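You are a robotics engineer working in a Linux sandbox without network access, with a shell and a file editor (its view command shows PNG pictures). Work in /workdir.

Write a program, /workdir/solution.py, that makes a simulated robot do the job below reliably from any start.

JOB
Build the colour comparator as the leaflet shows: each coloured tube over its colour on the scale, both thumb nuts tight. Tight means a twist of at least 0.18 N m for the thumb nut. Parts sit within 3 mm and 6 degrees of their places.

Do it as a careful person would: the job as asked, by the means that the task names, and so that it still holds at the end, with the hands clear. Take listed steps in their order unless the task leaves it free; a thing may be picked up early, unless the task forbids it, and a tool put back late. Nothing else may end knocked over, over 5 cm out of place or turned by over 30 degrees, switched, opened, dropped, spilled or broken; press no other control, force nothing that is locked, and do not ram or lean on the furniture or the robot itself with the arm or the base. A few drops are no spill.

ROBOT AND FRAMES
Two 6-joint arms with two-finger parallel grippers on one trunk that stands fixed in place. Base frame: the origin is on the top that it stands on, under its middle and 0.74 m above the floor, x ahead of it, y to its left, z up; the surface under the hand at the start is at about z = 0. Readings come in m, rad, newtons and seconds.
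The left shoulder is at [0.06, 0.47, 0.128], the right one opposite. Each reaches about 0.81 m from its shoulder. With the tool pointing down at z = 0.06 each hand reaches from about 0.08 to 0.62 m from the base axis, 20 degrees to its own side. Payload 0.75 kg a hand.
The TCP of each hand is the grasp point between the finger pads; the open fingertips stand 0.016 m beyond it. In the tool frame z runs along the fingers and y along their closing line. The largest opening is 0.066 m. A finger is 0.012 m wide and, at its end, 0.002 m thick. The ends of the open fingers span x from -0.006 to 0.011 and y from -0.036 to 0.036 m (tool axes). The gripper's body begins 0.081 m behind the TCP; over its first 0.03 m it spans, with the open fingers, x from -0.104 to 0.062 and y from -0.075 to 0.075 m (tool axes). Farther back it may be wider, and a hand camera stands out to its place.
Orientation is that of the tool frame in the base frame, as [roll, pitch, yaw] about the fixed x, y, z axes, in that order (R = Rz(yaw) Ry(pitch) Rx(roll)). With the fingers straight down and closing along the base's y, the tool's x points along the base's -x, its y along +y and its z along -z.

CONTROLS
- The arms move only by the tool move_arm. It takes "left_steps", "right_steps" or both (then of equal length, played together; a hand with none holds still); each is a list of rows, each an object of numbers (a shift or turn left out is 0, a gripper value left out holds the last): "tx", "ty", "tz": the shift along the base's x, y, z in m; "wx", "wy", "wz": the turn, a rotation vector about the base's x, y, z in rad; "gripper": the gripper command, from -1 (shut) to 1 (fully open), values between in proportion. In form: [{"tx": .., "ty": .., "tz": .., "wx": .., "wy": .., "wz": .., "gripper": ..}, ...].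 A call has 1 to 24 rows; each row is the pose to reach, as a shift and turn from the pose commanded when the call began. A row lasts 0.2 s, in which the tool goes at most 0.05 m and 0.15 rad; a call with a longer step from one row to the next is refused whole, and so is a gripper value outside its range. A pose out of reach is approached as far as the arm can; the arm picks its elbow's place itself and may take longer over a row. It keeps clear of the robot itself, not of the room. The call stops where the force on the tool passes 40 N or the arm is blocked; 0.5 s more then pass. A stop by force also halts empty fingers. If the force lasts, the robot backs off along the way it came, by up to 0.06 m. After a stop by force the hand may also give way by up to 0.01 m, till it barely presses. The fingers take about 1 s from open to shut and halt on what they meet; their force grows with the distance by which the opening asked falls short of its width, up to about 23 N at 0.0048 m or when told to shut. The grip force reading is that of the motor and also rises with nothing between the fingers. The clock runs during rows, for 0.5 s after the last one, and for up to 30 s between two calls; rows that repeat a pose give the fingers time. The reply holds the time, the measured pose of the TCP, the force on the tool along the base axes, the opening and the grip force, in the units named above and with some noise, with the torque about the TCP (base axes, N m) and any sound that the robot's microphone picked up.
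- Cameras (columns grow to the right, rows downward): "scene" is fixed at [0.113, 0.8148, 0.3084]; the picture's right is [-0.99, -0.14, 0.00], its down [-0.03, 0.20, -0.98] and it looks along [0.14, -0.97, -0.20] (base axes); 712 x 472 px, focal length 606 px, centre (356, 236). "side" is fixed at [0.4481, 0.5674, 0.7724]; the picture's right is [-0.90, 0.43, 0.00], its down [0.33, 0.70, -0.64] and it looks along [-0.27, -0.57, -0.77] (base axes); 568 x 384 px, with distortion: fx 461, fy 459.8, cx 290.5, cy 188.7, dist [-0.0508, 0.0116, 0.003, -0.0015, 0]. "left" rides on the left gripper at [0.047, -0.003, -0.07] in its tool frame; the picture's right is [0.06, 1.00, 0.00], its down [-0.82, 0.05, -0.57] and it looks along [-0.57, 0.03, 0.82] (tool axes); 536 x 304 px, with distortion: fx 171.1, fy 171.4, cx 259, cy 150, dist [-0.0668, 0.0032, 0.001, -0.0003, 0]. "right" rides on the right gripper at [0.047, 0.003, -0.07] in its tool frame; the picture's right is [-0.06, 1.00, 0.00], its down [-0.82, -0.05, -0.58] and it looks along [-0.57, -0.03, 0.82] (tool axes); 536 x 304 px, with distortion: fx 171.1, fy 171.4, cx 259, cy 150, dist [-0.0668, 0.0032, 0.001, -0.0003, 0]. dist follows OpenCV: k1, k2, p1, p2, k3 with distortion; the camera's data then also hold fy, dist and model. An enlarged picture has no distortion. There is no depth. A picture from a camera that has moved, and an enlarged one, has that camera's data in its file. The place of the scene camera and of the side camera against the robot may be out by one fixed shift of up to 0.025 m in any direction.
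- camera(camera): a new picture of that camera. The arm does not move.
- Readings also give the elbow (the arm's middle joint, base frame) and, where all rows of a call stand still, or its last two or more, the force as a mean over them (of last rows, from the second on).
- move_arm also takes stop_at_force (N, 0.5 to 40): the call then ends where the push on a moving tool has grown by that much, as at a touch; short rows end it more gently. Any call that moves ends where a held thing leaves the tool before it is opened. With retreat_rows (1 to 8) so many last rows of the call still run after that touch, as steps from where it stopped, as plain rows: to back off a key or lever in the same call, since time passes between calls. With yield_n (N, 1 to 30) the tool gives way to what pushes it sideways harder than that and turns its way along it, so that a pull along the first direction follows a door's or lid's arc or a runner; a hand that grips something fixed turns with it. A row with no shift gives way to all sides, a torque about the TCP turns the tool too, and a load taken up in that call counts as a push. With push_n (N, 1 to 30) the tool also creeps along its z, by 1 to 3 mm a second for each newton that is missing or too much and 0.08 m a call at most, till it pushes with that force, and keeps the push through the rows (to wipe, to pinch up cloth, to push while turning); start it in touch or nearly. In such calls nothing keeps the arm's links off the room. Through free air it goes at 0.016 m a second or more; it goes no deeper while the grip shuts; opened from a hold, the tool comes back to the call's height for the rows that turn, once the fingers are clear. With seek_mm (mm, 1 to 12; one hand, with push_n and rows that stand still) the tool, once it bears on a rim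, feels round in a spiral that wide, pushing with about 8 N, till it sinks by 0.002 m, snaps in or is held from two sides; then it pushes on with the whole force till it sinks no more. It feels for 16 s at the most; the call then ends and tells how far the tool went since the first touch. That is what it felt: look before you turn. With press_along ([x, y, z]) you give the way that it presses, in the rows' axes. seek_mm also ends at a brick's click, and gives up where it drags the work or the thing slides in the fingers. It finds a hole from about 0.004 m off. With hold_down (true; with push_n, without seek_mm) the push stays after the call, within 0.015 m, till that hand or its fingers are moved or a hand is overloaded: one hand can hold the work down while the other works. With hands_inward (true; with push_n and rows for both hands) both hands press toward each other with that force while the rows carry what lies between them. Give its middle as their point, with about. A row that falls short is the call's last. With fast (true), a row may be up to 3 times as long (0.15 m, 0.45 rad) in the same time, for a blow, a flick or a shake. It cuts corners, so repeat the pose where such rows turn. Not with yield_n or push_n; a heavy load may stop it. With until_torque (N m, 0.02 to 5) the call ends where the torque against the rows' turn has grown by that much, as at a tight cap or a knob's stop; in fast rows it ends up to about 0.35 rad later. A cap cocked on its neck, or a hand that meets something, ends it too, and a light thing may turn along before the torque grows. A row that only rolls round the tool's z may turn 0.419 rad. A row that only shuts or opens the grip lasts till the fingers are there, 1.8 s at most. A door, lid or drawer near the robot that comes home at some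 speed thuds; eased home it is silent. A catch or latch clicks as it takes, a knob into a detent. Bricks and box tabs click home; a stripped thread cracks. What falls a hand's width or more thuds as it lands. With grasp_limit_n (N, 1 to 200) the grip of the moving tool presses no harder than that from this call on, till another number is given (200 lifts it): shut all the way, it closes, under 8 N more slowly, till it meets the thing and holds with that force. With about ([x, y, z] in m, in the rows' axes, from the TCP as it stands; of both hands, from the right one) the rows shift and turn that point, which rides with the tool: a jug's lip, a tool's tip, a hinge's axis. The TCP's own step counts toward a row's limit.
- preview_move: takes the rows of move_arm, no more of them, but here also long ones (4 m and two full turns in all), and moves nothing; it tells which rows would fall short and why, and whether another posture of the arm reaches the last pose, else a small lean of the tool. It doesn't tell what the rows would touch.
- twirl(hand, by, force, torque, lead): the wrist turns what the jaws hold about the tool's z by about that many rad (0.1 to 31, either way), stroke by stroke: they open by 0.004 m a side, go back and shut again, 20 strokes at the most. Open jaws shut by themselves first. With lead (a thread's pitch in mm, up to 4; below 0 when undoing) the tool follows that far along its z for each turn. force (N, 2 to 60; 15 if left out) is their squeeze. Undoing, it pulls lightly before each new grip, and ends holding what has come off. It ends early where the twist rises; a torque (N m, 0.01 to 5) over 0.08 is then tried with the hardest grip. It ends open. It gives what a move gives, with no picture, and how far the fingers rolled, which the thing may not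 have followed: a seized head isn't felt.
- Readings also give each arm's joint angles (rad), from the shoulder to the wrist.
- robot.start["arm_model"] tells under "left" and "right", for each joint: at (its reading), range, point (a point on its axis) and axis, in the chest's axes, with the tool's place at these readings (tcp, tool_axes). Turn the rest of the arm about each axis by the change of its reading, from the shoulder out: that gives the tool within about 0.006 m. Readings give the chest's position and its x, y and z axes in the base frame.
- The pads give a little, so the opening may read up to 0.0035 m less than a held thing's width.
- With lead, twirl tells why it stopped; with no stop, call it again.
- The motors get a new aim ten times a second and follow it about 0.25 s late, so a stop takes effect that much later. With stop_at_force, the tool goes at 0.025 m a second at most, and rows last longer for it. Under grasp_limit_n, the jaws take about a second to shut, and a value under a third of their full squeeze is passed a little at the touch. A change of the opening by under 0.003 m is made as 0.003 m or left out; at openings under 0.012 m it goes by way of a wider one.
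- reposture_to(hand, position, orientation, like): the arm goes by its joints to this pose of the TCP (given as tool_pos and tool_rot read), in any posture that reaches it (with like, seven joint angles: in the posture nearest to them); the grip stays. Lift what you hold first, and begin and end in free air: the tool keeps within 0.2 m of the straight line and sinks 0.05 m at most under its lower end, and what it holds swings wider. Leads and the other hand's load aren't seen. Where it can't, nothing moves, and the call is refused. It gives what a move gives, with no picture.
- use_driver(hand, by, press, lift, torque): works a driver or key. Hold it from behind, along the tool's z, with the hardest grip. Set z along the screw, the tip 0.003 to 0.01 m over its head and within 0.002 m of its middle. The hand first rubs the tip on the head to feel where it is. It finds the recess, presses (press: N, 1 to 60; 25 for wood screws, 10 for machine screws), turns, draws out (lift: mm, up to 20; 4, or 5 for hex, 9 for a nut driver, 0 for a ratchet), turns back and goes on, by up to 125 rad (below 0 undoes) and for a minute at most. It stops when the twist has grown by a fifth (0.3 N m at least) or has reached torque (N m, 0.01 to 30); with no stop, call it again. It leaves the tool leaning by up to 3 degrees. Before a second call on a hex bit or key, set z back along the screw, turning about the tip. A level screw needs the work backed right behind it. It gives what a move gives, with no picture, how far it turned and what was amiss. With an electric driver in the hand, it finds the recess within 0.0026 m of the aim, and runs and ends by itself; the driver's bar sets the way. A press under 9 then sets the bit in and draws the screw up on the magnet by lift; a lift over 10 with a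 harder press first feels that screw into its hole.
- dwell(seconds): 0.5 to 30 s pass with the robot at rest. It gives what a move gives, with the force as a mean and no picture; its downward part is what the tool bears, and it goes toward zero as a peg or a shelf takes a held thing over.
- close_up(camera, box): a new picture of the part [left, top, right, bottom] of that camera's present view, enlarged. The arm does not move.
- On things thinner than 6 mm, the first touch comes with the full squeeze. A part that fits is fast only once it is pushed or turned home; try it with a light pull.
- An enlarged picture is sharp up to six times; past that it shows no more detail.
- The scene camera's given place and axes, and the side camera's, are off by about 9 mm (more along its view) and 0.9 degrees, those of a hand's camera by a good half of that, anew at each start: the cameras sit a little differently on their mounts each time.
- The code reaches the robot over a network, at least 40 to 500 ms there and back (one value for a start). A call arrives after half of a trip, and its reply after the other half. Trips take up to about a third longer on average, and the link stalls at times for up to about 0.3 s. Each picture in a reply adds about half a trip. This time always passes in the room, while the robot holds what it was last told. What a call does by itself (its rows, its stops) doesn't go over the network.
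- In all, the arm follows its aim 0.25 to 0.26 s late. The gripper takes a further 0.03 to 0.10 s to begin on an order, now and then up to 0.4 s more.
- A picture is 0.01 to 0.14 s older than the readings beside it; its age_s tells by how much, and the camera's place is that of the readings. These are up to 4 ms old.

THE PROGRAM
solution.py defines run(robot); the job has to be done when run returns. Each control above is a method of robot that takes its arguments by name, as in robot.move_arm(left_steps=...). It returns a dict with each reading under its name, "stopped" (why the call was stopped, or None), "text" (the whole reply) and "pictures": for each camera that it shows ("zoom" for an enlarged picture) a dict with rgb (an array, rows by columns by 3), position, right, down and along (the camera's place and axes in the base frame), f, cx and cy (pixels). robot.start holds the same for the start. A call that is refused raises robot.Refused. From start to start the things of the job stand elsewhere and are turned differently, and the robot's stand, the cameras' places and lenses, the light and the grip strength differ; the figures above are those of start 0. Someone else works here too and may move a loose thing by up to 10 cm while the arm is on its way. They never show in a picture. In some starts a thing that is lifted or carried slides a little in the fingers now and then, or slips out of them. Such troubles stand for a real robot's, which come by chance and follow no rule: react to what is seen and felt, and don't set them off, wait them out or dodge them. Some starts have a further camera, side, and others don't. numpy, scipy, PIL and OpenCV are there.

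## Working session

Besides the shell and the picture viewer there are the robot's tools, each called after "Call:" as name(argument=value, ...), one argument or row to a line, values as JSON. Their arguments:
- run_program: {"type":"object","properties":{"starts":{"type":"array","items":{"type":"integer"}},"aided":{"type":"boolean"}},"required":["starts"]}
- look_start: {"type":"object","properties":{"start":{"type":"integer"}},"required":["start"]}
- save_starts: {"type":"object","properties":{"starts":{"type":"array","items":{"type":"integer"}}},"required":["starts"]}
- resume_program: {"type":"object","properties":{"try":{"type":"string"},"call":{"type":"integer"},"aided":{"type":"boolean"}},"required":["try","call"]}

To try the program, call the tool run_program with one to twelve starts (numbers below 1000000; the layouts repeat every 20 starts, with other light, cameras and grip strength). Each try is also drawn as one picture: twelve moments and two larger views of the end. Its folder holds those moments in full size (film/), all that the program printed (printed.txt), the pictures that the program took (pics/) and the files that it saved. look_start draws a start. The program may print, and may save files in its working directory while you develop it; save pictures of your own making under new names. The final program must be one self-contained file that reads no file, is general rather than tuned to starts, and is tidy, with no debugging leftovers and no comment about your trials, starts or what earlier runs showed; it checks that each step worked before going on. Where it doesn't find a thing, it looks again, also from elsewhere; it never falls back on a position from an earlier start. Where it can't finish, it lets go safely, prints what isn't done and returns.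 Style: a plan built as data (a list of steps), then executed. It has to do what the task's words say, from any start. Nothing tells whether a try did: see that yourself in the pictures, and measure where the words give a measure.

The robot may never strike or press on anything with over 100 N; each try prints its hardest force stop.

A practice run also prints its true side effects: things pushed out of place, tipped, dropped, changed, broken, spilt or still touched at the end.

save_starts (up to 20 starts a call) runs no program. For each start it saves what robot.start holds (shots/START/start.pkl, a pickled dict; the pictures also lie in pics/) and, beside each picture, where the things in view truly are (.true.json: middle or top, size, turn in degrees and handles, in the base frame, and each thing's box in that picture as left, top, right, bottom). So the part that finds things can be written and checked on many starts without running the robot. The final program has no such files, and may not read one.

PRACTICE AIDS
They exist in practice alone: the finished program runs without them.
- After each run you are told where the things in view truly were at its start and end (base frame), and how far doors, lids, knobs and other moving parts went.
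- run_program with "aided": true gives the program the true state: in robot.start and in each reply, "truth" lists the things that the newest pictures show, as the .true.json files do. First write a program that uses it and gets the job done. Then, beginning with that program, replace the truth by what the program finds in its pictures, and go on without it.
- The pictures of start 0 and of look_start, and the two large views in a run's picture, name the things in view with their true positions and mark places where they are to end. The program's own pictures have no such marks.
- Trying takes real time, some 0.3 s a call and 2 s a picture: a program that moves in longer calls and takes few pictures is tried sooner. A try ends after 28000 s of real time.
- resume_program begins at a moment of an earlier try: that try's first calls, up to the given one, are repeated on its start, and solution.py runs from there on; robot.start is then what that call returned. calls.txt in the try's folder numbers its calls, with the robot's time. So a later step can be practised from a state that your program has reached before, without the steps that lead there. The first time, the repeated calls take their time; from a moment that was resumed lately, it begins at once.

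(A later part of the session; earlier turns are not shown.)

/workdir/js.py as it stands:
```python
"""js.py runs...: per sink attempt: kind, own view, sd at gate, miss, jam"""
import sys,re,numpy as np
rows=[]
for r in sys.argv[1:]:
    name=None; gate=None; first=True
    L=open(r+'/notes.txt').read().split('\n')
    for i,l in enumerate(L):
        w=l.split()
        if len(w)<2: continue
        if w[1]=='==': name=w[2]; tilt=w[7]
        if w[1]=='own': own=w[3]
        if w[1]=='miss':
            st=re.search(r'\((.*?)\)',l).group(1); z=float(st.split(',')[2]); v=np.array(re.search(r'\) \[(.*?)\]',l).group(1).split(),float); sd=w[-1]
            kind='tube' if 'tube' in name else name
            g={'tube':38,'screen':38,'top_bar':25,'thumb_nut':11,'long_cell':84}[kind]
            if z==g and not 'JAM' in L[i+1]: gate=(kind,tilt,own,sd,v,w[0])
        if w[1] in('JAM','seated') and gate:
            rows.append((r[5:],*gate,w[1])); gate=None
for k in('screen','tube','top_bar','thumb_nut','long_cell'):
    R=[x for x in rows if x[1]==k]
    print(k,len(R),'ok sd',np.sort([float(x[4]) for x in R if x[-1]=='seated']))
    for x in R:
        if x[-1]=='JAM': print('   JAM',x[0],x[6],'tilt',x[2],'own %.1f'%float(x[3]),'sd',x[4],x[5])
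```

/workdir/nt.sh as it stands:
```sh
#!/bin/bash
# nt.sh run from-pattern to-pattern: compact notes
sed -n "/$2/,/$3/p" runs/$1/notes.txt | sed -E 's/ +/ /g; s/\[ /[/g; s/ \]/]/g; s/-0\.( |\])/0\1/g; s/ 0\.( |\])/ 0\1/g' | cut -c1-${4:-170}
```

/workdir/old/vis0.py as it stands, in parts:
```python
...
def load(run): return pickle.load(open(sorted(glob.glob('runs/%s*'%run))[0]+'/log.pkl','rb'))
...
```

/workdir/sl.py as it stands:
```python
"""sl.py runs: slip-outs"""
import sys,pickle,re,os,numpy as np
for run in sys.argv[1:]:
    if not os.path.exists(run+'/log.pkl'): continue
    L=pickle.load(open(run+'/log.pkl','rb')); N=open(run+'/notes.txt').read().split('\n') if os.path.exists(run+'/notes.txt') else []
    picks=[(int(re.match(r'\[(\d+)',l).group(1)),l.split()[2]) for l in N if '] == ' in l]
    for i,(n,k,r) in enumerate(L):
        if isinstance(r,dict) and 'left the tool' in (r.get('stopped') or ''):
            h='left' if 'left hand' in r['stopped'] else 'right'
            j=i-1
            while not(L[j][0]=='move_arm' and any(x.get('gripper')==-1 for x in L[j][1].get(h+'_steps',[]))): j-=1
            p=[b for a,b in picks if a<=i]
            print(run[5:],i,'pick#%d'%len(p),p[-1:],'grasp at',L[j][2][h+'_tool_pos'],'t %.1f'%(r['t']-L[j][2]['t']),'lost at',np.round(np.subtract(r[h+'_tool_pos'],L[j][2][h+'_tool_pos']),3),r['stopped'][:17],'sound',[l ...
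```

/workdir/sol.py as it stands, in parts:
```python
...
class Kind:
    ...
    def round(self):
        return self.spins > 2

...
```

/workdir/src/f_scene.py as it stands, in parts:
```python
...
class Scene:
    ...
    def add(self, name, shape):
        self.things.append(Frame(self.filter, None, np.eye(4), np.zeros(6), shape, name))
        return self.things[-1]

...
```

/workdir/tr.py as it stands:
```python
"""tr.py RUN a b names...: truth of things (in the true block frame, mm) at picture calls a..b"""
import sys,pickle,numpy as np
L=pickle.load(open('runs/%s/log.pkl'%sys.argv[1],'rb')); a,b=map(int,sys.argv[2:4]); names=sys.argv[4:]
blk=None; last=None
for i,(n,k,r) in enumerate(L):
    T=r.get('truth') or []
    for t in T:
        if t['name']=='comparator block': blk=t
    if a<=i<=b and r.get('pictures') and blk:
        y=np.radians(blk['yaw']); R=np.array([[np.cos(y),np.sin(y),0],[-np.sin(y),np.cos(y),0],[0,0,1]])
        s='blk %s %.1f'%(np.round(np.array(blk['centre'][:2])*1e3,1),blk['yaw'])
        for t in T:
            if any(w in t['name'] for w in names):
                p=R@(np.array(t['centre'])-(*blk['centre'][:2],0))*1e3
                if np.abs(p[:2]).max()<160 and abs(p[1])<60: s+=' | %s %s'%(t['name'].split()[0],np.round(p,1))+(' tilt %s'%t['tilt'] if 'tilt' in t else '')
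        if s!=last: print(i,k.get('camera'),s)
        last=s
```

Call:
run_program(
  starts=[51,52,53,54,55,56,57,58,59,70],
  aided=true,
)

```text
start 51: the program ran to its end; ended at 1268 s after 989 calls; force stops 0; side effects: none; picture: runs/023_start51/film.png
truly, at the start (base frame, m): comparator block middle [0.277, -0.033, 0.057], turned 70.0 degrees; red standard tube middle [0.235, 0.234, 0.04], turned -88.0 degrees; orange standard tube middle [0.173, 0.282, 0.04], turned -88.0 degrees; yellow standard tube middle [0.295, 0.237, 0.04], turned -88.0 degrees; green standard tube middle [0.177, 0.182, 0.04], turned -88.0 degrees; teal standard tube middle [0.237, 0.184, 0.04], turned -88.0 degrees; blue standard tube middle [0.175, 0.232, 0.04], turned -88.0 degrees; purple standard tube middle [0.233, 0.284, 0.04], turned -88.0 degrees; long sample cell middle [0.293, 0.286, 0.064], turned -88.0 degrees; long sample cell middle [0.297, 0.187, 0.064], turned -88.0 degrees; milky screen middle [0.285, -0.331, 0.029], turned -179.0 degrees; top bar middle [0.285, -0.283, 0.018], turned -179.0 degrees; thumb nut middle [0.201, -0.487, 0.008], turned 179.0 degrees; thumb nut middle [0.119, -0.148, 0.008], turned 43.0 degrees; leaflet middle [0.51, 0.012, 0.133], turned -85.0 degrees; tube block middle [0.235, 0.234, 0.014], turned -88.0 degrees
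truly, at the end (base frame, m): comparator block middle [0.275, -0.033, 0.057], turned 71.0 degrees; red standard tube middle [0.242, -0.136, 0.057], turned 145.0 degrees; orange standard tube middle [0.25, -0.114, 0.057], turned -4.0 degrees; yellow standard tube middle [0.257, -0.09, 0.057], turned -64.0 degrees; green standard tube middle [0.265, -0.068, 0.057], turned -93.0 degrees; teal standard tube middle [0.273, -0.045, 0.057], turned 147.0 degrees; blue standard tube middle [0.281, -0.022, 0.057], turned -94.0 degrees; purple standard tube middle [0.289, 0.0, 0.057], turned -34.0 degrees; long sample cell middle [0.299, 0.032, 0.081], turned -108.0 degrees; long sample cell middle [0.309, 0.059, 0.081], turned -139.0 degrees; milky screen middle [0.263, -0.029, 0.047], turned -109.0 degrees; top bar middle [0.277, -0.034, 0.097], turned 71.0 degrees; thumb nut middle [0.32, 0.093, 0.109], turned 10.0 degrees; thumb nut middle [0.234, -0.161, 0.109], turned -31.0 degrees; parts rest middle [0.285, -0.306, 0.01], turned -179.0 degrees; tube block middle [0.235, 0.234, 0.014], turned -88.0 degrees
trouble: the thumb nut is not seen where it should be
The colour comparator is built.
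calls 989 cpu 55

start 52: the program ran to its end; ended at 1518 s after 1029 calls; force stops 0; side effects: none; picture: runs/023_start52/film.png
truly, at the start (base frame, m): comparator block middle [0.232, -0.045, 0.057], turned -87.0 degrees; red standard tube middle [0.28, 0.226, 0.04], turned -99.0 degrees; orange standard tube middle [0.228, 0.284, 0.04], turned -99.0 degrees; yellow standard tube middle [0.339, 0.216, 0.04], turned -99.0 degrees; green standard tube middle [0.213, 0.185, 0.04], turned -99.0 degrees; teal standard tube middle [0.272, 0.176, 0.04], turned -99.0 degrees; blue standard tube middle [0.22, 0.235, 0.04], turned -99.0 degrees; purple standard tube middle [0.287, 0.275, 0.04], turned -99.0 degrees; long sample cell middle [0.347, 0.266, 0.064], turned -99.0 degrees; long sample cell middle [0.331, 0.167, 0.064], turned -99.0 degrees; milky screen middle [0.175, -0.304, 0.029], turned 176.0 degrees; top bar middle [0.178, -0.256, 0.018], turned 176.0 degrees; thumb nut middle [0.153, -0.134, 0.008], turned -24.0 degrees; thumb nut middle [0.032, -0.136, 0.008], turned -56.0 degrees; tube block middle [0.28, 0.226, 0.014], turned -99.0 degrees; leaflet middle [0.517, 0.065, 0.133], turned -84.0 degrees
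truly, at the end (base frame, m): comparator block middle [0.228, -0.041, 0.057], turned -88.0 degrees; red standard tube middle [0.222, 0.067, 0.057], turned 17.0 degrees; orange standard tube middle [0.223, 0.042, 0.057], turned 3.0 degrees; yellow standard tube middle [0.224, 0.018, 0.057], turned 48.0 degrees; green standard tube middle [0.225, -0.006, 0.057], turned -101.0 degrees; teal standard tube middle [0.226, -0.03, 0.057], turned -42.0 degrees; blue standard tube middle [0.227, -0.054, 0.057], turned -106.0 degrees; purple standard tube middle [0.227, -0.078, 0.057], turned -130.0 degrees; long sample cell middle [0.229, -0.111, 0.081], turned -134.0 degrees; long sample cell middle [0.23, -0.14, 0.081], turned -73.0 degrees; milky screen middle [0.241, -0.041, 0.047], turned -88.0 degrees; top bar middle [0.227, -0.042, 0.097], turned -88.0 degrees; thumb nut middle [0.232, -0.175, 0.109], turned -72.0 degrees; thumb nut middle [0.221, 0.092, 0.109], turned -84.0 degrees; parts rest middle [0.177, -0.279, 0.01], turned 176.0 degrees; tube block middle [0.28, 0.226, 0.014], turned -99.0 degrees
trouble: the comparator block was not found
trouble: the thumb nut is not seen where it should be
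The colour comparator is built.
calls 1029 cpu 67

start 53: the program ran to its end; ended at 1298 s after 1056 calls; force stops 0; side effects: none; picture: runs/023_start53/film.png
truly, at the start (base frame, m): comparator block middle [0.288, -0.038, 0.057], turned 178.0 degrees; red standard tube middle [0.421, 0.198, 0.04], turned -61.0 degrees; orange standard tube middle [0.344, 0.212, 0.04], turned -61.0 degrees; yellow standard tube middle [0.474, 0.227, 0.04], turned -61.0 degrees; green standard tube middle [0.394, 0.125, 0.04], turned -61.0 degrees; teal standard tube middle [0.446, 0.154, 0.04], turned -61.0 degrees; blue standard tube middle [0.369, 0.168, 0.04], turned -61.0 degrees; purple standard tube middle [0.397, 0.241, 0.04], turned -61.0 degrees; long sample cell middle [0.449, 0.271, 0.064], turned -61.0 degrees; long sample cell middle [0.498, 0.183, 0.064], turned -61.0 degrees; milky screen middle [0.365, -0.351, 0.029], turned 173.0 degrees; top bar middle [0.371, -0.303, 0.018], turned 173.0 degrees; thumb nut middle [0.331, -0.14, 0.008], turned 31.0 degrees; thumb nut middle [0.39, -0.154, 0.008], turned -121.0 degrees; tube block middle [0.421, 0.198, 0.014], turned -61.0 degrees; parts rest middle [0.368, -0.326, 0.01], turned 173.0 degrees
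truly, at the end (base frame, m): comparator block middle [0.288, -0.047, 0.057], turned 177.0 degrees; red standard tube middle [0.395, -0.051, 0.057], turned -137.0 degrees; orange standard tube middle [0.371, -0.049, 0.057], turned -59.0 degrees; yellow standard tube middle [0.347, -0.048, 0.057], turned -34.0 degrees; green standard tube middle [0.323, -0.047, 0.057], turned -49.0 degrees; teal standard tube middle [0.299, -0.046, 0.057], turned -107.0 degrees; blue standard tube middle [0.275, -0.044, 0.057], turned -49.0 degrees; purple standard tube middle [0.251, -0.043, 0.057], turned -92.0 degrees; long sample cell middle [0.189, -0.039, 0.081], turned -49.0 degrees; long sample cell middle [0.219, -0.041, 0.081], turned -109.0 degrees; milky screen middle [0.286, -0.059, 0.047], turned -3.0 degrees; top bar middle [0.288, -0.044, 0.097], turned 177.0 degrees; thumb nut middle [0.422, -0.052, 0.109], turned 73.0 degrees; thumb nut middle [0.154, -0.037, 0.109], turned -138.0 degrees; parts rest middle [0.368, -0.326, 0.01], turned 173.0 degrees; tube block middle [0.421, 0.198, 0.014], turned -61.0 degrees
trouble: the comparator block is not seen where it should be
trouble: the right arm did not get through: stopped in row 7 (right hand): the held thing left the tool; the commanded pose is now the measured one
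The colour comparator is built.
calls 1056 cpu 64

start 54: the program ran to its end; ended at 1003 s after 977 calls; force stops 0; side effects: none; picture: runs/023_start54/film.png
truly, at the start (base frame, m): comparator block middle [0.253, 0.009, 0.057], turned 85.0 degrees; red standard tube middle [0.224, 0.286, 0.04], turned -121.0 degrees; orange standard tube middle [0.198, 0.359, 0.04], turned -121.0 degrees; yellow standard tube middle [0.275, 0.255, 0.04], turned -121.0 degrees; green standard tube middle [0.147, 0.273, 0.04], turned -121.0 degrees; teal standard tube middle [0.198, 0.243, 0.04], turned -121.0 degrees; blue standard tube middle [0.172, 0.316, 0.04], turned -121.0 degrees; purple standard tube middle [0.25, 0.329, 0.04], turned -121.0 degrees; long sample cell middle [0.301, 0.298, 0.064], turned -121.0 degrees; long sample cell middle [0.25, 0.212, 0.064], turned -121.0 degrees; milky screen middle [0.186, -0.271, 0.029], turned 176.0 degrees; top bar middle [0.189, -0.223, 0.018], turned 176.0 degrees; thumb nut middle [0.195, -0.336, 0.008], turned 20.0 degrees; thumb nut middle [0.358, -0.38, 0.008], turned -134.0 degrees; leaflet middle [0.473, -0.034, 0.133], turned -97.0 degrees; tube block middle [0.224, 0.286, 0.014], turned -121.0 degrees
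truly, at the end (base frame, m): comparator block middle [0.249, 0.009, 0.057], turned 86.0 degrees; red standard tube middle [0.244, -0.099, 0.057], turned -79.0 degrees; orange standard tube middle [0.246, -0.075, 0.057], turned -78.0 degrees; yellow standard tube middle [0.247, -0.051, 0.057], turned 56.0 degrees; green standard tube middle [0.249, -0.027, 0.057], turned 72.0 degrees; teal standard tube middle [0.251, -0.003, 0.057], turned 176.0 degrees; blue standard tube middle [0.252, 0.02, 0.057], turned 41.0 degrees; long sample cell middle [0.256, 0.077, 0.081], turned -154.0 degrees; long sample cell middle [0.258, 0.108, 0.081], turned -124.0 degrees; milky screen middle [0.237, 0.01, 0.047], turned -94.0 degrees; top bar middle [0.252, 0.009, 0.097], turned 86.0 degrees; thumb nut middle [0.26, 0.142, 0.109], turned -65.0 degrees; thumb nut middle [0.243, -0.125, 0.109], turned -107.0 degrees; tube block middle [0.224, 0.286, 0.014], turned -121.0 degrees; parts rest middle [0.187, -0.247, 0.01], turned 176.0 degrees; sample bottle middle [0.548, -0.48, 0.068], turned -105.0 degrees
The colour comparator is built.
calls 977 cpu 57

start 55: the program ran to its end; ended at 1518 s after 1017 calls; force stops 0; side effects: none; picture: runs/023_start55/film.png
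truly, at the start (base frame, m): comparator block middle [0.227, 0.019, 0.057], turned 133.0 degrees; red standard tube middle [0.451, 0.31, 0.04], turned -79.0 degrees; orange standard tube middle [0.382, 0.348, 0.04], turned -79.0 degrees; yellow standard tube middle [0.51, 0.322, 0.04], turned -79.0 degrees; green standard tube middle [0.401, 0.25, 0.04], turned -79.0 degrees; teal standard tube middle [0.46, 0.261, 0.04], turned -79.0 degrees; blue standard tube middle [0.392, 0.299, 0.04], turned -79.0 degrees; purple standard tube middle [0.441, 0.359, 0.04], turned -79.0 degrees; long sample cell middle [0.5, 0.371, 0.064], turned -79.0 degrees; long sample cell middle [0.519, 0.272, 0.064], turned -79.0 degrees; milky screen middle [0.341, -0.282, 0.029], turned -161.0 degrees; top bar middle [0.325, -0.237, 0.018], turned -161.0 degrees; thumb nut middle [0.285, -0.374, 0.008], turned -143.0 degrees; thumb nut middle [0.422, 0.002, 0.008], turned 162.0 degrees; tube block middle [0.451, 0.31, 0.014], turned -79.0 degrees; parts rest middle [0.333, -0.258, 0.01], turned -161.0 degrees
truly, at the end (base frame, m): comparator block middle [0.227, 0.018, 0.057], turned 132.0 degrees; red standard tube middle [0.302, -0.061, 0.057], turned -124.0 degrees; orange standard tube middle [0.285, -0.043, 0.057], turned -123.0 degrees; yellow standard tube middle [0.269, -0.026, 0.057], turned -73.0 degrees; green standard tube middle [0.253, -0.008, 0.057], turned 114.0 degrees; teal standard tube middle [0.237, 0.011, 0.057], turned -178.0 degrees; blue standard tube middle [0.221, 0.027, 0.057], turned -108.0 degrees; purple standard tube middle [0.204, 0.046, 0.057], turned -168.0 degrees; long sample cell middle [0.182, 0.07, 0.081], turned -135.0 degrees; long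 sample cell middle [0.162, 0.092, 0.081], turned -108.0 degrees; milky screen middle [0.218, 0.01, 0.047], turned -48.0 degrees; top bar middle [0.23, 0.019, 0.097], turned 132.0 degrees; thumb nut middle [0.319, -0.08, 0.109], turned -120.0 degrees; thumb nut middle [0.139, 0.118, 0.109], turned 117.0 degrees; parts rest middle [0.332, -0.258, 0.01], turned -161.0 degrees; tube block middle [0.451, 0.31, 0.014], turned -79.0 degrees
trouble: the comparator block was not found
trouble: the long cell is not seen where it should be
The colour comparator is built.
calls 1017 cpu 67

start 56: the program ran to its end; ended at 1070 s after 1018 calls; force stops 0; side effects: none; picture: runs/023_start56/film.png
truly, at the start (base frame, m): comparator block middle [0.278, -0.032, 0.057], turned 108.0 degrees; red standard tube middle [0.296, 0.22, 0.04], turned -89.0 degrees; orange standard tube middle [0.235, 0.269, 0.04], turned -89.0 degrees; yellow standard tube middle [0.356, 0.221, 0.04], turned -89.0 degrees; green standard tube middle [0.237, 0.169, 0.04], turned -89.0 degrees; teal standard tube middle [0.297, 0.17, 0.04], turned -89.0 degrees; blue standard tube middle [0.236, 0.219, 0.04], turned -89.0 degrees; purple standard tube middle [0.295, 0.27, 0.04], turned -89.0 degrees; long sample cell middle [0.355, 0.271, 0.064], turned -89.0 degrees; long sample cell middle [0.357, 0.171, 0.064], turned -89.0 degrees; milky screen middle [0.304, -0.358, 0.029], turned 174.0 degrees; top bar middle [0.309, -0.31, 0.018], turned 174.0 degrees; thumb nut middle [0.464, -0.177, 0.008], turned -105.0 degrees; thumb nut middle [0.4, -0.116, 0.008], turned 84.0 degrees; tube block middle [0.296, 0.22, 0.014], turned -89.0 degrees; leaflet middle [0.632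, 0.009, 0.133], turned -90.0 degrees
truly, at the end (base frame, m): comparator block middle [0.277, -0.031, 0.057], turned 107.0 degrees; red standard tube middle [0.31, -0.135, 0.057], turned 120.0 degrees; orange standard tube middle [0.303, -0.112, 0.057], turned 77.0 degrees; yellow standard tube middle [0.296, -0.088, 0.057], turned -59.0 degrees; green standard tube middle [0.29, -0.065, 0.057], turned -86.0 degrees; teal standard tube middle [0.283, -0.042, 0.057], turned -149.0 degrees; blue standard tube middle [0.275, -0.019, 0.057], turned -74.0 degrees; purple standard tube middle [0.269, 0.003, 0.057], turned -149.0 degrees; long sample cell middle [0.259, 0.035, 0.081], turned -118.0 degrees; long sample cell middle [0.251, 0.064, 0.081], turned -118.0 degrees; milky screen middle [0.266, -0.034, 0.047], turned -73.0 degrees; top bar middle [0.279, -0.03, 0.097], turned 107.0 degrees; thumb nut middle [0.241, 0.098, 0.109], turned -121.0 degrees; thumb nut middle [0.318, -0.159, 0.109], turned 78.0 degrees; parts rest middle [0.307, -0.332, 0.01], turned 174.0 degrees; tube block middle [0.296, 0.22, 0.014], turned -89.0 degrees
The colour comparator is built.
calls 1018 cpu 58

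start 57: the program ran to its end; ended at 1065 s after 977 calls; force stops 0; side effects: none; picture: runs/023_start57/film.png
truly, at the start (base frame, m): comparator block middle [0.308, 0.032, 0.057], turned -62.0 degrees; red standard tube middle [0.233, 0.285, 0.04], turned -96.0 degrees; orange standard tube middle [0.178, 0.341, 0.04], turned -96.0 degrees; yellow standard tube middle [0.293, 0.279, 0.04], turned -96.0 degrees; green standard tube middle [0.169, 0.241, 0.04], turned -96.0 degrees; teal standard tube middle [0.228, 0.235, 0.04], turned -96.0 degrees; blue standard tube middle [0.173, 0.291, 0.04], turned -96.0 degrees; purple standard tube middle [0.238, 0.335, 0.04], turned -96.0 degrees; long sample cell middle [0.298, 0.329, 0.064], turned -96.0 degrees; long sample cell middle [0.288, 0.23, 0.064], turned -96.0 degrees; milky screen middle [0.247, -0.26, 0.029], turned -180.0 degrees; top bar middle [0.247, -0.212, 0.018], turned -180.0 degrees; thumb nut middle [0.254, -0.428, 0.008], turned -117.0 degrees; thumb nut middle [0.243, -0.313, 0.008], turned -163.0 degrees; leaflet middle [0.547, -0.077, 0.133], turned -90.0 degrees; tube block middle [0.233, 0.285, 0.014], turned -96.0 degrees
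truly, at the end (base frame, m): comparator block middle [0.305, 0.032, 0.057], turned -63.0 degrees; red standard tube middle [0.253, 0.127, 0.057], turned -123.0 degrees; orange standard tube middle [0.265, 0.105, 0.057], turned -78.0 degrees; yellow standard tube middle [0.276, 0.084, 0.057], turned -63.0 degrees; green standard tube middle [0.287, 0.063, 0.057], turned -93.0 degrees; teal standard tube middle [0.298, 0.041, 0.057], turned -153.0 degrees; blue standard tube middle [0.309, 0.02, 0.057], turned -108.0 degrees; purple standard tube middle [0.32, -0.001, 0.057], turned -153.0 degrees; long sample cell middle [0.334, -0.031, 0.081], turned -121.0 degrees; long sample cell middle [0.348, -0.057, 0.081], turned -108.0 degrees; milky screen middle [0.316, 0.037, 0.047], turned 117.0 degrees; top bar middle [0.302, 0.031, 0.097], turned -63.0 degrees; thumb nut middle [0.364, -0.089, 0.109], turned -81.0 degrees; thumb nut middle [0.242, 0.15, 0.109], turned 111.0 degrees; tube block middle [0.233, 0.285, 0.014], turned -96.0 degrees; parts rest middle [0.247, -0.234, 0.01], turned -180.0 degrees
The colour comparator is built.
calls 977 cpu 58

start 58: the program ran to its end; ended at 1401 s after 1071 calls; force stops 1, the hardest at 44 N; side effects: none; picture: runs/023_start58/film.png
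truly, at the start (base frame, m): comparator block middle [0.142, 0.0, 0.057], turned -92.0 degrees; red standard tube middle [0.088, 0.263, 0.04], turned -88.0 degrees; orange standard tube middle [0.026, 0.311, 0.04], turned -88.0 degrees; yellow standard tube middle [0.148, 0.264, 0.04], turned -88.0 degrees; green standard tube middle [0.029, 0.211, 0.04], turned -88.0 degrees; teal standard tube middle [0.089, 0.213, 0.04], turned -88.0 degrees; blue standard tube middle [0.028, 0.261, 0.04], turned -88.0 degrees; purple standard tube middle [0.086, 0.313, 0.04], turned -88.0 degrees; long sample cell middle [0.146, 0.314, 0.064], turned -88.0 degrees; long sample cell middle [0.149, 0.214, 0.064], turned -88.0 degrees; milky screen middle [0.181, -0.292, 0.029], turned -180.0 degrees; top bar middle [0.181, -0.244, 0.018], turned -180.0 degrees; thumb nut middle [0.243, -0.021, 0.008], turned -27.0 degrees; thumb nut middle [0.25, -0.152, 0.008], turned -141.0 degrees; leaflet middle [0.478, -0.067, 0.133], turned -82.0 degrees; parts rest middle [0.181, -0.267, 0.01], turned -180.0 degrees
truly, at the end (base frame, m): comparator block middle [0.14, 0.002, 0.057], turned -92.0 degrees; red standard tube middle [0.141, 0.109, 0.057], turned -77.0 degrees; orange standard tube middle [0.141, 0.085, 0.057], turned -106.0 degrees; yellow standard tube middle [0.14, 0.062, 0.057], turned 74.0 degrees; green standard tube middle [0.139, 0.038, 0.057], turned -77.0 degrees; teal standard tube middle [0.139, 0.014, 0.057], turned 178.0 degrees; blue standard tube middle [0.138, -0.011, 0.057], turned -61.0 degrees; purple standard tube middle [0.137, -0.034, 0.057], turned 134.0 degrees; long sample cell middle [0.135, -0.097, 0.081], turned -2.0 degrees; long sample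 cell middle [0.136, -0.067, 0.081], turned -91.0 degrees; milky screen middle [0.152, 0.001, 0.047], turned -92.0 degrees; top bar middle [0.138, 0.002, 0.097], turned -91.0 degrees; thumb nut middle [0.142, 0.136, 0.109], turned -34.0 degrees; thumb nut middle [0.134, -0.132, 0.109], turned 77.0 degrees; parts rest middle [0.181, -0.267, 0.01], turned -180.0 degrees; sample bottle middle [0.548, -0.48, 0.068], turned -105.0 degrees
trouble: the right arm did not get through: stopped in row 7 (right hand): the held thing left the tool; the commanded pose is now the measured one
trouble: the thumb nut is not seen in the fingers
trouble: the thumb nut is not seen in the fingers
trouble: the left arm did not get through: stopped in row 6 (right hand): the held thing left the tool; the commanded pose is now the measured one
trouble: the thumb nut is not seen where it should be
trouble: the right arm did not get through: stopped in row 7 (right hand): the force on the tool passed its limit at 44 N (the readings are from after the stop); the commanded pose is now the measured one
The colour comparator is built.
calls 1071 cpu 68

start 59: the program ran to its end; ended at 1028 s after 955 calls; force stops 0; side effects: none; picture: runs/023_start59/film.png
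truly, at the start (base frame, m): comparator block middle [0.258, -0.063, 0.057], turned -168.0 degrees; red standard tube middle [0.312, 0.222, 0.04], turned -92.0 degrees; orange standard tube middle [0.254, 0.273, 0.04], turned -92.0 degrees; yellow standard tube middle [0.372, 0.22, 0.04], turned -92.0 degrees; green standard tube middle [0.25, 0.173, 0.04], turned -92.0 degrees; teal standard tube middle [0.31, 0.172, 0.04], turned -92.0 degrees; blue standard tube middle [0.252, 0.223, 0.04], turned -92.0 degrees; purple standard tube middle [0.314, 0.272, 0.04], turned -92.0 degrees; long sample cell middle [0.374, 0.27, 0.064], turned -92.0 degrees; long sample cell middle [0.37, 0.17, 0.064], turned -92.0 degrees; milky screen middle [0.299, -0.354, 0.029], turned 175.0 degrees; top bar middle [0.304, -0.306, 0.018], turned 175.0 degrees; thumb nut middle [0.229, -0.235, 0.008], turned -151.0 degrees; thumb nut middle [0.489, -0.018, 0.008], turned -43.0 degrees; tube block middle [0.312, 0.222, 0.014], turned -92.0 degrees; parts rest middle [0.302, -0.328, 0.01], turned 175.0 degrees
truly, at the end (base frame, m): comparator block middle [0.258, -0.068, 0.057], turned -169.0 degrees; red standard tube middle [0.363, -0.047, 0.057], turned -67.0 degrees; orange standard tube middle [0.34, -0.051, 0.057], turned -80.0 degrees; yellow standard tube middle [0.316, -0.055, 0.057], turned -19.0 degrees; green standard tube middle [0.293, -0.06, 0.057], turned -48.0 degrees; teal standard tube middle [0.269, -0.064, 0.057], turned -111.0 degrees; blue standard tube middle [0.246, -0.069, 0.057], turned -79.0 degrees; purple standard tube middle [0.223, -0.073, 0.057], turned -93.0 degrees; long sample cell middle [0.19, -0.079, 0.081], turned -139.0 degrees; long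 sample cell middle [0.159, -0.084, 0.081], turned -79.0 degrees; milky screen middle [0.26, -0.08, 0.047], turned -169.0 degrees; top bar middle [0.258, -0.067, 0.097], turned -169.0 degrees; thumb nut middle [0.389, -0.042, 0.109], turned -169.0 degrees; thumb nut middle [0.126, -0.091, 0.109], turned -68.0 degrees; parts rest middle [0.302, -0.328, 0.01], turned 175.0 degrees; tube block middle [0.312, 0.222, 0.014], turned -92.0 degrees
trouble: the right arm did not get through: stopped in row 6 (right hand): the held thing left the tool; the commanded pose is now the measured one
The colour comparator is built.
calls 955 cpu 53

start 70: the program ran to its end; ended at 1130 s after 1099 calls; force stops 0; side effects: none; picture: runs/023_start70/film.png
truly, at the start (base frame, m): comparator block middle [0.218, 0.058, 0.057], turned 132.0 degrees; red standard tube middle [0.347, 0.357, 0.04], turned -90.0 degrees; orange standard tube middle [0.287, 0.407, 0.04], turned -90.0 degrees; yellow standard tube middle [0.407, 0.358, 0.04], turned -90.0 degrees; green standard tube middle [0.288, 0.307, 0.04], turned -90.0 degrees; teal standard tube middle [0.348, 0.307, 0.04], turned -90.0 degrees; blue standard tube middle [0.287, 0.357, 0.04], turned -90.0 degrees; purple standard tube middle [0.347, 0.407, 0.04], turned -90.0 degrees; long sample cell middle [0.407, 0.408, 0.064], turned -90.0 degrees; long sample cell middle [0.408, 0.308, 0.064], turned -90.0 degrees; milky screen middle [0.325, -0.196, 0.029], turned 164.0 degrees; top bar middle [0.339, -0.15, 0.018], turned 164.0 degrees; thumb nut middle [0.158, -0.37, 0.008], turned -41.0 degrees; thumb nut middle [0.325, -0.28, 0.008], turned -66.0 degrees; tube block middle [0.347,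 0.357, 0.014], turned -90.0 degrees; sample bottle middle [0.698, -0.43, 0.068], turned -105.0 degrees
truly, at the end (base frame, m): comparator block middle [0.217, 0.054, 0.057], turned 131.0 degrees; red standard tube middle [0.29, -0.026, 0.057], turned -109.0 degrees; orange standard tube middle [0.275, -0.007, 0.057], turned -94.0 degrees; yellow standard tube middle [0.259, 0.011, 0.057], turned -49.0 degrees; green standard tube middle [0.243, 0.029, 0.057], turned -94.0 degrees; teal standard tube middle [0.227, 0.047, 0.057], turned -140.0 degrees; blue standard tube middle [0.21, 0.064, 0.057], turned -106.0 degrees; purple standard tube middle [0.195, 0.083, 0.057], turned -171.0 degrees; long sample cell middle [0.173, 0.108, 0.081], turned -157.0 degrees; long sample cell middle [0.153, 0.131, 0.081], turned -109.0 degrees; milky screen middle [0.206, 0.047, 0.065], turned 132.0 degrees; top bar middle [0.22, 0.056, 0.097], turned 131.0 degrees; thumb nut middle [0.131, 0.157, 0.109], turned -138.0 degrees; thumb nut middle [0.307, -0.045, 0.109], turned -48.0 degrees; tube block middle [0.347, 0.357, 0.014], turned -90.0 degrees; parts rest middle [0.332, -0.172, 0.01], turned 164.0 degrees
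trouble: the red tube is not seen where it should be
trouble: the right arm did not get through: out of reach
The colour comparator is built.
calls 1099 cpu 82
```

```bash
cd /workdir && export OMP_NUM_THREADS=1 && ./nt.sh 023_start70 'STEP stand the screen' 'STEP put the orange' 175 | grep -vE 'no way' | head -75; python3 tr.py 023_start70 85 260 screen | awk '{$2="";print}' | uniq -f1 | head -20
```

```text
[104] STEP stand the screen in its slot
[104] == screen right strain 1.8 tilt 0 at [2. 0 53.]
[112] fit 28 0.0s parts rest 0.83/0.77/72 d[-0.4 -1.1 0.9 -0.1 0.1 -0.1] | screen 0.92/0.92/188 d[0.2 0.8 0.8 0 0 -0.1]
[116] fit 29 0.0s parts rest 0.77/0.60/73 d[0.3 0 0.4 -0.1 0 -0.1] | screen 0.96/0.83/180 d[-0.4 -0.1 0.3 0 0. -0.1]
[117] grasp err [-0.04 0.49 -0.72 -0.1 0.03 0.04]
[122] fit 30 0.0s screen 0.96/0.96/198 d[-0.4 -0.4 0.1 -0.5 0.1 -0.1]
[122] in hand [0.72 0.03 0.44 0.44 0.22 0.08] gap 1.7
[122] short 0 strain 1.3
[124] own view 1.1635661621386404
[134] fit 31 0.0s comparator block 0.85/0.61/315 d[-0.6 1.4 -1.7 0.3 0.1 0.1]
[134] fit 32 0.1s comparator block 0.76/0.64/969 d[-0.2 -1.3 0.4 0.2 0.2 0.2]
[134] fit 33 0.0s screen 0.96/0.94/196 d[-0.9 -0.1 1.6 -0.1 0.6 0]
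[134] fit 34 0.1s screen 0.83/0.60/444 d[2.2 0.8 -2.6 -0.2 -0.8 0]
[143] fit 35 0.0s comparator block 0.74/0.56/311 d[0.1 0.4 -0.4 0.1 0 -0.1]
[143] fit 36 0.1s comparator block 0.72/0.52/1167 d[0.4 -0.1 -0.2 0 0 0]
[143] fit 37 0.0s screen 0.91/0.88/204 d[-0.6 -0.1 0.9 -0.1 0.4 0]
[143] fit 38 0.0s screen 0.92/0.66/409 d[0.9 0.3 -1.5 0.1 -0.4 0]
[143] miss (-15, 2, 38, 6) [0.55 0.96 0.45 0.54 -0.17 0.58] lean 0.0 sd 0.20
[151] fit 39 0.1s comparator block 0.67/0.60/301 d[0.1 0 -0.1 0 -0.1 -0.1]
[151] fit 40 0.2s comparator block 0.73/0.63/1243 d[0. -0.2 0.1 -0.1 0 0.1]
[151] fit 41 0.0s screen 0.93/0.91/203 d[-0.6 -0.1 1. -0.1 0.3 0]
[151] fit 42 0.0s screen 0.90/0.87/346 d[0.5 0.1 -1.1 0 -0.3 0]
[151] miss (-15, 2, 24, 6) [0.3 0.64 -1.61 0.28 0.55 -1.39] lean 0.1 sd 0.21
[151] miss (-15, 2, 24, 6) [0.3 0.64 -1.61 0.28 0.55 -1.39] lean 0.1 sd 0.21
[159] fit 43 0.0s comparator block 0.73/0.60/291 d[-0.1 -0.2 -0.3 0 0 -0.1]
[159] fit 44 0.2s comparator block 0.73/0.60/1238 d[0 0 0.2 -0.1 0.1 0.1]
[159] fit 45 0.0s screen 0.88/0.88/204 d[-0.6 -0.1 1. -0.1 0.3 0]
[159] fit 46 0.0s screen 0.91/0.88/337 d[0.5 0.1 -0.7 0 -0.2 0]
[159] miss (-15, -1.7, 23, 6) [1.64 2.3 1.96 1.65 1.92 1.87] lean 0.0 sd 0.20
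[159] miss (-15, -1.7, 23, 6) [1.64 2.3 1.96 1.65 1.92 1.87] lean 0.0 sd 0.20
[167] fit 47 0.0s comparator block 0.77/0.64/323 d[0 -0.1 -0.2 0 0 0]
[167] fit 48 0.1s comparator block 0.72/0.58/1211 d[0 -0.2 0 -0.1 0 0.1]
[167] fit 49 0.0s screen 0.91/0.48/197 d[-0.1 -0.1 1.1 -0.1 -0.2 0.1]
[167] fit 50 0.1s screen 0.68/0.39/337 d[0.4 0.2 -0.7 0.1 -0.4 0]
[167] miss (0.3, -1.5, 22, 6) [12.45 9.58 -3.87 12.45 4.12 -3.22] lean 0.5 sd 0.20
[167] miss (0.3, -1.5, 22, 6) [12.45 9.58 -3.87 12.45 4.12 -3.22] lean 0.5 sd 0.20
[175] fit 51 0.1s comparator block 0.68/0.54/285 d[-0.7 0.8 -0.7 0.2 0.1 -0.1]
[175] fit 52 0.2s comparator block 0.72/0.61/1147 d[-0.1 -0.1 0.2 -0.2 0.1 0.1]
[175] fit 53 0.0s screen 0.78/0.63/198 d[-1.4 -0.1 0.3 0 1.3 -0.1]
[175] fit 54 0.1s screen 0.29/0.04/284 d[-0.3 -0.1 0.8 0 0.6 -0.1]
[175] miss (1, -1.3, 20, 0) [6.54 1.61 8.75 6.7 0.9 0.22] lean 2.1 sd 0.68
[175] WIGGLE
[183] fit 55 0.1s comparator block 0.67/0.55/274 d[0. 0 -0.1 0 0 0]
[183] fit 56 0.1s comparator block 0.69/0.54/1060 d[-0.3 0 0.1 -0.2 0.1 0]
[183] fit 57 0.0s screen 0.73/0.62/197 d[-1.4 -0.2 0.3 0 1.4 -0.1]
[183] fit 58 0.0s screen 0.23/0.08/269 d[-0.5 -0.2 2. 0 1.3 -0.1]
[183] miss (1, -1.3, 20, 0) [3.5 1.38 0.51 3.58 0.74 -5.47] lean 1.5 sd 0.91
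[192] fit 59 0.3s comparator block 0.72/0.54/381 d[-0.1 0.6 -0.3 0 0 0] | screen 0.48/0.14/182 d[0.7 -1.4 -1.2 2.2 -0.1 -0.3]
[192] fit 60 0.2s comparator block 0.66/0.54/459 d[-0.1 0.6 -0.4 0.1 0 -0.1]
[192] fit 61 0.5s comparator block 0.73/0.54/383 d[0. 0 0. 0 0 0] | screen 0.55/0.18/179 d[1.5 -0.1 -1.7 4.2 -0.1 -0.2]
[192] seated [1.5 -0.16 -1.74 4.19 -0.11 -0.26]
[192] STEP put the red tube over its colour
[192] == red_tube left strain 1.2 tilt 0 at [2. 0 70.]
[200] fit 62 0.0s tube rack 0.96/0.93/115 d[0.3 0.8 -1.2 0.2 0 -0.1] | red tube 0.77/0.63/299 d[-0.7 -0.5 -0.7 -0.1 0.1 0]
[204] fit 63 0.1s tube rack 0.97/0.96/111 d[-0.1 0.2 0 0. 0 0.] | red tube 0.79/0.71/284 d[0 -0.2 0.3 0 0 0]
[205] grasp err [-0.17 -0.03 -0.24 -0.24 -0.05 0.05]
[210] fit 64 0.0s red tube 0.94/0.92/229 d[-0.2 0.2 -0.2 0.2 0.1 0]
[210] in hand [-0.15 0.01 -0.83 -0.15 -0.16 0] gap 14.5
[210] short 0 strain 1.0
[212] own view -0.15979431550680637
[215] fit 65 0.0s comparator block 0.82/0.71/205 d[-0.2 1. 0.5 0.1 0.2 0]
[215] fit 66 0.0s red tube 0.95/0.92/229 d[0. 0 -0.3 0 0.1 0]
[220] fit 67 0.1s comparator block 0.74/0.50/187 d[0.1 0.3 0.3 0 0 0]
[220] fit 68 0.0s red tube 0.95/0.90/229 d[0 0 0.4 0 -0.1 0]
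[220] miss (0, 0, 38, 0) [1.65 -0.33 -3.59] lean 0.6 sd 0.22
[225] fit 69 0.0s comparator block 0.74/0.47/190 d[0.1 -0.2 0.1 -0.1 0 0]
[225] fit 70 0.0s red tube 0.95/0.91/229 d[0. 0 -0.1 0 0 0]
[225] miss (0, 0, 38, 0) [0.46 -0.87 -4.17] lean 0.3 sd 0.21
[229] fit 71 0.0s comparator block 0.75/0.52/190 d[-0.1 0.2 -0.1 0 0. 0]
[229] fit 72 0.0s red tube 0.95/0.91/172 d[0 0 0.1 0 0 0]
[229] miss (0, 0, 25, 0) [0.59 -0.32 -0.73] lean 0.2 sd 0.31
[229] miss (0, 0, 25, 0) [0.59 -0.32 -0.73] lean 0.2 sd 0.31
[238] fit 73 0.3s comparator block 0.79/0.55/267 d[0.1 0 -0.1 0.1 0 -0.1] | red tube 0.57/0.38/267 d[-1.3 0.1 1.7 0.3 2.5 -0.1]
[238] fit 74 0.0s comparator block 0.81/0.67/270 d[0.2 0 -0.1 0.1 0 -0.1]
[238] fit 75 0.5s comparator block 0.80/0.66/272 d[0. -0.1 0 0.1 0 -0.1] | red tube 0.50/0.38/275 d[-2.6 0.6 8.1 1.1 6.5 -0.1]
85  blk [218. 58.] 132.0
128  blk [218. 58.] 132.0 | milky [ 10.9 22.5 119. ] tilt 6
129  blk [218. 58.] 132.0 | milky [ 10.9 22.5 118. ] tilt 6
137  blk [218. 58.] 132.0 | milky [12. 14.8 99. ] tilt 6
145  blk [218. 58.] 132.0 | milky [11.2 15.5 83. ] tilt 6
153  blk [218. 58.] 132.0 | milky [13.5 13.5 85. ] tilt 6
154  blk [218. 58.] 132.0 | milky [13.5 13.5 86. ] tilt 6
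161  blk [218. 58.] 132.0 | milky [ 9. 17.5 78. ] tilt 6
169  blk [218. 58.] 132.0 | milky [ 5. 13. 72.] tilt 6
177  blk [218. 58.] 132.0 | milky [ 2.9 12.2 65. ] tilt 9
190  blk [218. 58.] 132.0 | milky [ 3.6 12.9 65. ] tilt 9
236  blk [218. 58.] 132.0 | milky [ 2.9 12.2 65. ] tilt 9
```

```bash
cd /workdir && export OMP_NUM_THREADS=1 && python3 sl.py runs/023*; python3 js.py runs/023_* | cut -c1-200 | grep -vE '^ 0\.'; grep -c WIGGLE runs/023*/notes.txt | tr '\n' ' ' | sed 's/runs.023_start//g; s/.notes.txt//g'; for r in runs/023*; do grep -B4 'TROUBLE.*\(not seen\|not found\)' $r/notes.txt | sed -E "s/ d\[[^]]*\]//g; s/^/${r: -2} /" | cut -c1-130; done
```

```text
023_start53 774 pick#11 ['thumb_nut'] grasp at [0.3901, -0.1506, 0.02] t 2.5 lost at [0.001 0.001 0.024] stopped in row 7  sound []
023_start58 687 pick#11 ['thumb_nut'] grasp at [0.2461, -0.1435, 0.0193] t 2.5 lost at [0.    0.    0.023] stopped in row 7  sound []
023_start58 745 pick#12 ['thumb_nut'] grasp at [0.251, -0.1553, 0.0227] t 67.5 lost at [-0.12   0.032  0.132] stopped in row 6  sound []
023_start59 542 pick#10 ['thumb_nut'] grasp at [0.2284, -0.2308, 0.018] t 2.3 lost at [-0.     0.002  0.026] stopped in row 6  sound []
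screen 10 ok sd [0.18 0.18 0.18 0.18 0.19 0.19 0.2  0.2  0.23 0.3 ]
tube 70 ok sd [0.19 0.2  0.21 0.21 0.21 0.21 0.21 0.21 0.21 0.21 0.21 0.21 0.21 0.21
top_bar 10 ok sd [0.19 0.2  0.2  0.24 0.24 0.25 0.26 0.27 0.3  0.3 ]
thumb_nut 20 ok sd [0.2  0.21 0.22 0.22 0.22 0.23 0.23 0.23 0.23 0.24 0.25 0.25 0.25 0.25
long_cell 20 ok sd [0.17 0.18 0.19 0.19 0.2  0.2  0.2  0.2  0.21 0.22 0.22 0.23 0.23 0.23
51:1 52:0 53:0 54:0 55:0 56:1 57:0 58:0 59:0 70:1 51 [683] STEP set a thumb nut on the right stud
51 [683] == thumb_nut right strain 4.1 tilt 45 at [-4.24  0.   21.18]
51 [688] fit 188 0.1s thumb nut 0.07/0.02/166
51 [688] fit 189 0.1s thumb nut 0.18/0.09/168
51 [688] TROUBLE the thumb nut is not seen where it should be
52 [47] confirm comparator block [0.35 0.45]
52 [52] fit 9 0.4s comparator block 0.48/0.18/1400
52 [52] fit 10 0.4s comparator block 0.45/0.17/1392
52 [52] confirm comparator block [0.48 0.45]
52 [82] TROUBLE the comparator block was not found
52 --
52 [712] STEP set a thumb nut on the right stud
52 [712] == thumb_nut right strain 1.8 tilt 0 at [ 2.   0.  19.5]
52 [719] fit 189 0.1s thumb nut 0.03/0.02/166
52 [719] fit 190 0.2s thumb nut 0.07/0.02/162
52 [719] TROUBLE the thumb nut is not seen where it should be
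53 [268] short 0 strain 2.2
53 [270] own view 0.44953177057844307
53 [273] fit 82 0.1s comparator block 0.26/0.15/348
53 [273] fit 83 0.2s comparator block 0.44/0.17/358
53 [273] TROUBLE the comparator block is not seen where it should be
55 [40] confirm comparator block [0.52 0.42]
55 [45] fit 5 0.4s comparator block 0.60/0.19/1400
55 [45] fit 6 0.4s comparator block 0.38/0.21/1393
55 [45] confirm comparator block [0.6  0.38]
55 [73] TROUBLE the comparator block was not found
55 --
55 [938] fit 257 0.1s comparator block 0.68/0.54/312
55 [938] fit 258 0.5s comparator block 0.67/0.56/309 | long cell 0.44/0.34/199
55 [938] fit 259 0.3s comparator block 0.70/0.54/312
55 [938] not seated [ 0.74  1.34  3.24  4.84 -1.5  -0.1 ]
55 [938] TROUBLE the long cell is not seen where it should be
58 [726] fit 212 0.0s thumb nut 0.41/0.39/104
58 [726] fit 213 0.0s thumb nut 0.47/0.38/66
58 [726] fit 214 0.1s thumb nut 0.40/0.39/102
58 [726] fit 215 0.1s thumb nut 0.48/0.38/62
58 [726] TROUBLE the thumb nut is not seen in the fingers
58 [729] short 0 strain 1.9
58 [735] own view None
58 [737] fit 216 0.0s thumb nut 0.47/0.42/102
58 [737] fit 217 0.1s thumb nut 0.43/0.37/102
58 [737] TROUBLE the thumb nut is not seen in the fingers
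58 --
58 [746] TROUBLE the left arm did not get through: stopped in row 6 (right hand): the held thing left the tool; the commanded pose
58 [749] == thumb_nut right strain 4.2 tilt 30 at [-2.27  0.   21.86]
58 [758] fit 218 0.1s thumb nut 0.05/0.01/166
58 [758] fit 219 0.2s thumb nut 0.04/0.02/166
58 [758] TROUBLE the thumb nut is not seen where it should be
70 [243] fit 76 0.4s comparator block 0.88/0.78/912 | red tube 0.75/0.65/300
70 [243] not seated [-1.18 -0.38  3.73  0.53  0.95 -0.05]
70 [249] fit 77 0.3s comparator block 0.80/0.62/660 | red tube 0.70/0.54/298
70 [249] not seated [ 0.1   0.1   2.85  0.11  0.55 -0.05]
70 [249] TROUBLE the red tube is not seen where it should be
```

```bash
cd /workdir && export OMP_NUM_THREADS=1 && cat > tw.py <<'EOF'
"""tw.py RUN a b word: world truth of things with this word in their name, when it changes"""
import sys,pickle
L=pickle.load(open('runs/%s/log.pkl'%sys.argv[1],'rb')); a,b=map(int,sys.argv[2:4]); last=set(); out=[]
for i in range(a,min(b,len(L))):
    r=L[i][2]
    if r.get('pictures'):
        for t in r.get('truth') or []:
            if sys.argv[4] in t['name']:
                s=(*[round(c*1e3) for c in t['centre']],t['tilt'])+((int(t['yaw']),) if 'block' in t['name'] or 'screen' in t['name'] or 'bar' in t['name'] else ())
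                if not any(max(abs(x-y) for x,y in zip(s,o))<2 for o in last): out.append('%d:%s'%(i,s)); last.add(s)
print(' '.join(out))
EOF
python3 tw.py 023_start58 670 900 nut; ./nt.sh 023_start58 'STEP set a thumb nut on the right' 'passed its limit' 125 | grep -v 'no way' | sed -E 's/ d\[[^]]*\]//g' | awk 'NR<=22 || NR>52' | head -60; echo; python3 tw.py 023_start51 0 700 nut;  python3 tw.py 023_start52 0 730 nut; python3 tw.py 023_start53 0 1100 'comparator'
```

```text
673:(142, 137, 109, 0) 673:(250, -152, 8, 0) 696:(251, -164, 11, 47) 704:(253, -164, 36, 53) 711:(134, -134, 136, 45) 717:(135, -130, 127, 44) 723:(134, -130, 125, 44) 736:(260, -162, 43, 53) 757:(149, -220, 10, 25) 832:(149, -220, 36, 25) 839:(134, -132, 133, 0) 845:(136, -131, 127, 1) 850:(136, -131, 121, 0) 855:(136, -131, 117, 0) 865:(136, -131, 115, 0) 889:(136, -131, 113, 0)
[674] STEP set a thumb nut on the right stud
[674] == thumb_nut right strain 1.7 tilt 0 at [2. 0 19.5]
[681] fit 193 0.0s thumb nut 0.93/0.88/164
[684] fit 194 0.0s thumb nut 0.90/0.83/164
[685] grasp err [0.39 -0.77 -0.09 -0.12 -0.11 0.14]
[687] t: 840.6
left_tool_pos: [0.2873, 0.4181, 0.2739]
left_tool_rot: [3.117, -0.012, 2.866]
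left_ft_force: [-1.6, -0.2, 0.0]
left_moment: [-0.04, 0.03, 0.0
[688] TROUBLE the right arm did not get through: stopped in row 7 (right hand): the held thing left the tool; the commanded p
[692] == thumb_nut right strain 2.1 tilt 0 at [2. 0 19.5]
[697] fit 195 0.1s thumb nut 0.10/0.10/164
[697] fit 196 0.2s thumb nut 0.54/0.39/160
[700] fit 197 0.1s thumb nut 0.44/0.28/162
[700] fit 198 0.1s thumb nut 0.58/0.39/160
[701] grasp err [0.82 0.66 -1.19 -0.15 0.01 0.14]
[705] fit 199 0.0s thumb nut 0.32/0.24/98
[705] in hand [-1.1 0 1.31 0 0. 0] gap 23.5
[705] short 0 strain 0.6
[707] own view -0.37369860659476734
[714] fit 200 0.0s comparator block 0.94/0.88/66
[749] == thumb_nut right strain 4.2 tilt 30 at [-2.27 0 21.86]
[758] fit 218 0.1s thumb nut 0.05/0.01/166
[758] fit 219 0.2s thumb nut 0.04/0.02/166
[758] TROUBLE the thumb nut is not seen where it should be
[768] fit 220 0.1s thumb nut 0.00/0.01/170
[768] confirm thumb nut [0.]
[772] fit 221 0.1s thumb nut 0.00/0.01/166
[772] confirm thumb nut [0.]
[802] match thumb nut 0.45 [144. -208. 0]
[802] match thumb nut 0.24 [484. -300. 0]
[802] match thumb nut 0.24 [584. -456. 0]
[802] match thumb nut 0.24 [188. -36. 0]
[806] fit 222 0.0s thumb nut 0.79/0.66/166
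[806] confirm thumb nut [0.79]
[806] fit 223 0.0s thumb nut 0.79/0.66/166
[806] == thumb_nut right strain 8.6 tilt 0 at [2. 0 19.5]
[811] fit 224 0.1s thumb nut 0.54/0.39/162
[811] fit 225 0.1s thumb nut 0.84/0.68/160
[814] fit 226 0.1s thumb nut 0.66/0.53/160
[815] t: 1041.6
left_tool_pos: [0.2866, 0.419, 0.2692]
left_tool_rot: [3.117, -0.019, 2.864]
left_ft_force: [1.8, 0.7, 2.2]
left_moment: [0.04, 0.19, -0.03]
[816] TROUBLE the right arm did not get through: stopped in row 7 (right hand): the force on the tool passed its limit at 44 

0:(201, -487, 8, 0) 0:(119, -148, 8, 0) 559:(120, -148, 32, 0) 566:(236, -160, 139, 0) 572:(235, -160, 126, 0) 577:(234, -160, 121, 0) 582:(235, -160, 117, 1) 592:(235, -160, 115, 0) 617:(234, -161, 113, 0) 639:(234, -162, 111, 0) 660:(233, -163, 109, 0) 687:(186, -546, 8, 0)
0:(153, -134, 8, 0) 0:(32, -136, 8, 0) 585:(31, -135, 27, 1) 592:(222, 89, 137, 0) 598:(223, 89, 126, 1) 603:(223, 89, 120, 0) 608:(223, 89, 116, 1) 637:(223, 90, 114, 0) 653:(224, 92, 113, 0) 665:(222, 92, 111, 0) 681:(221, 92, 109, 0) 688:(221, 94, 109, 0) 718:(57, -145, 8, 0)
0:(288, -38, 57, 0, 178) 664:(288, -40, 57, 0, 177) 704:(289, -42, 57, 0, 177) 761:(289, -44, 57, 0, 176) 893:(288, -46, 57, 0, 177)
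```

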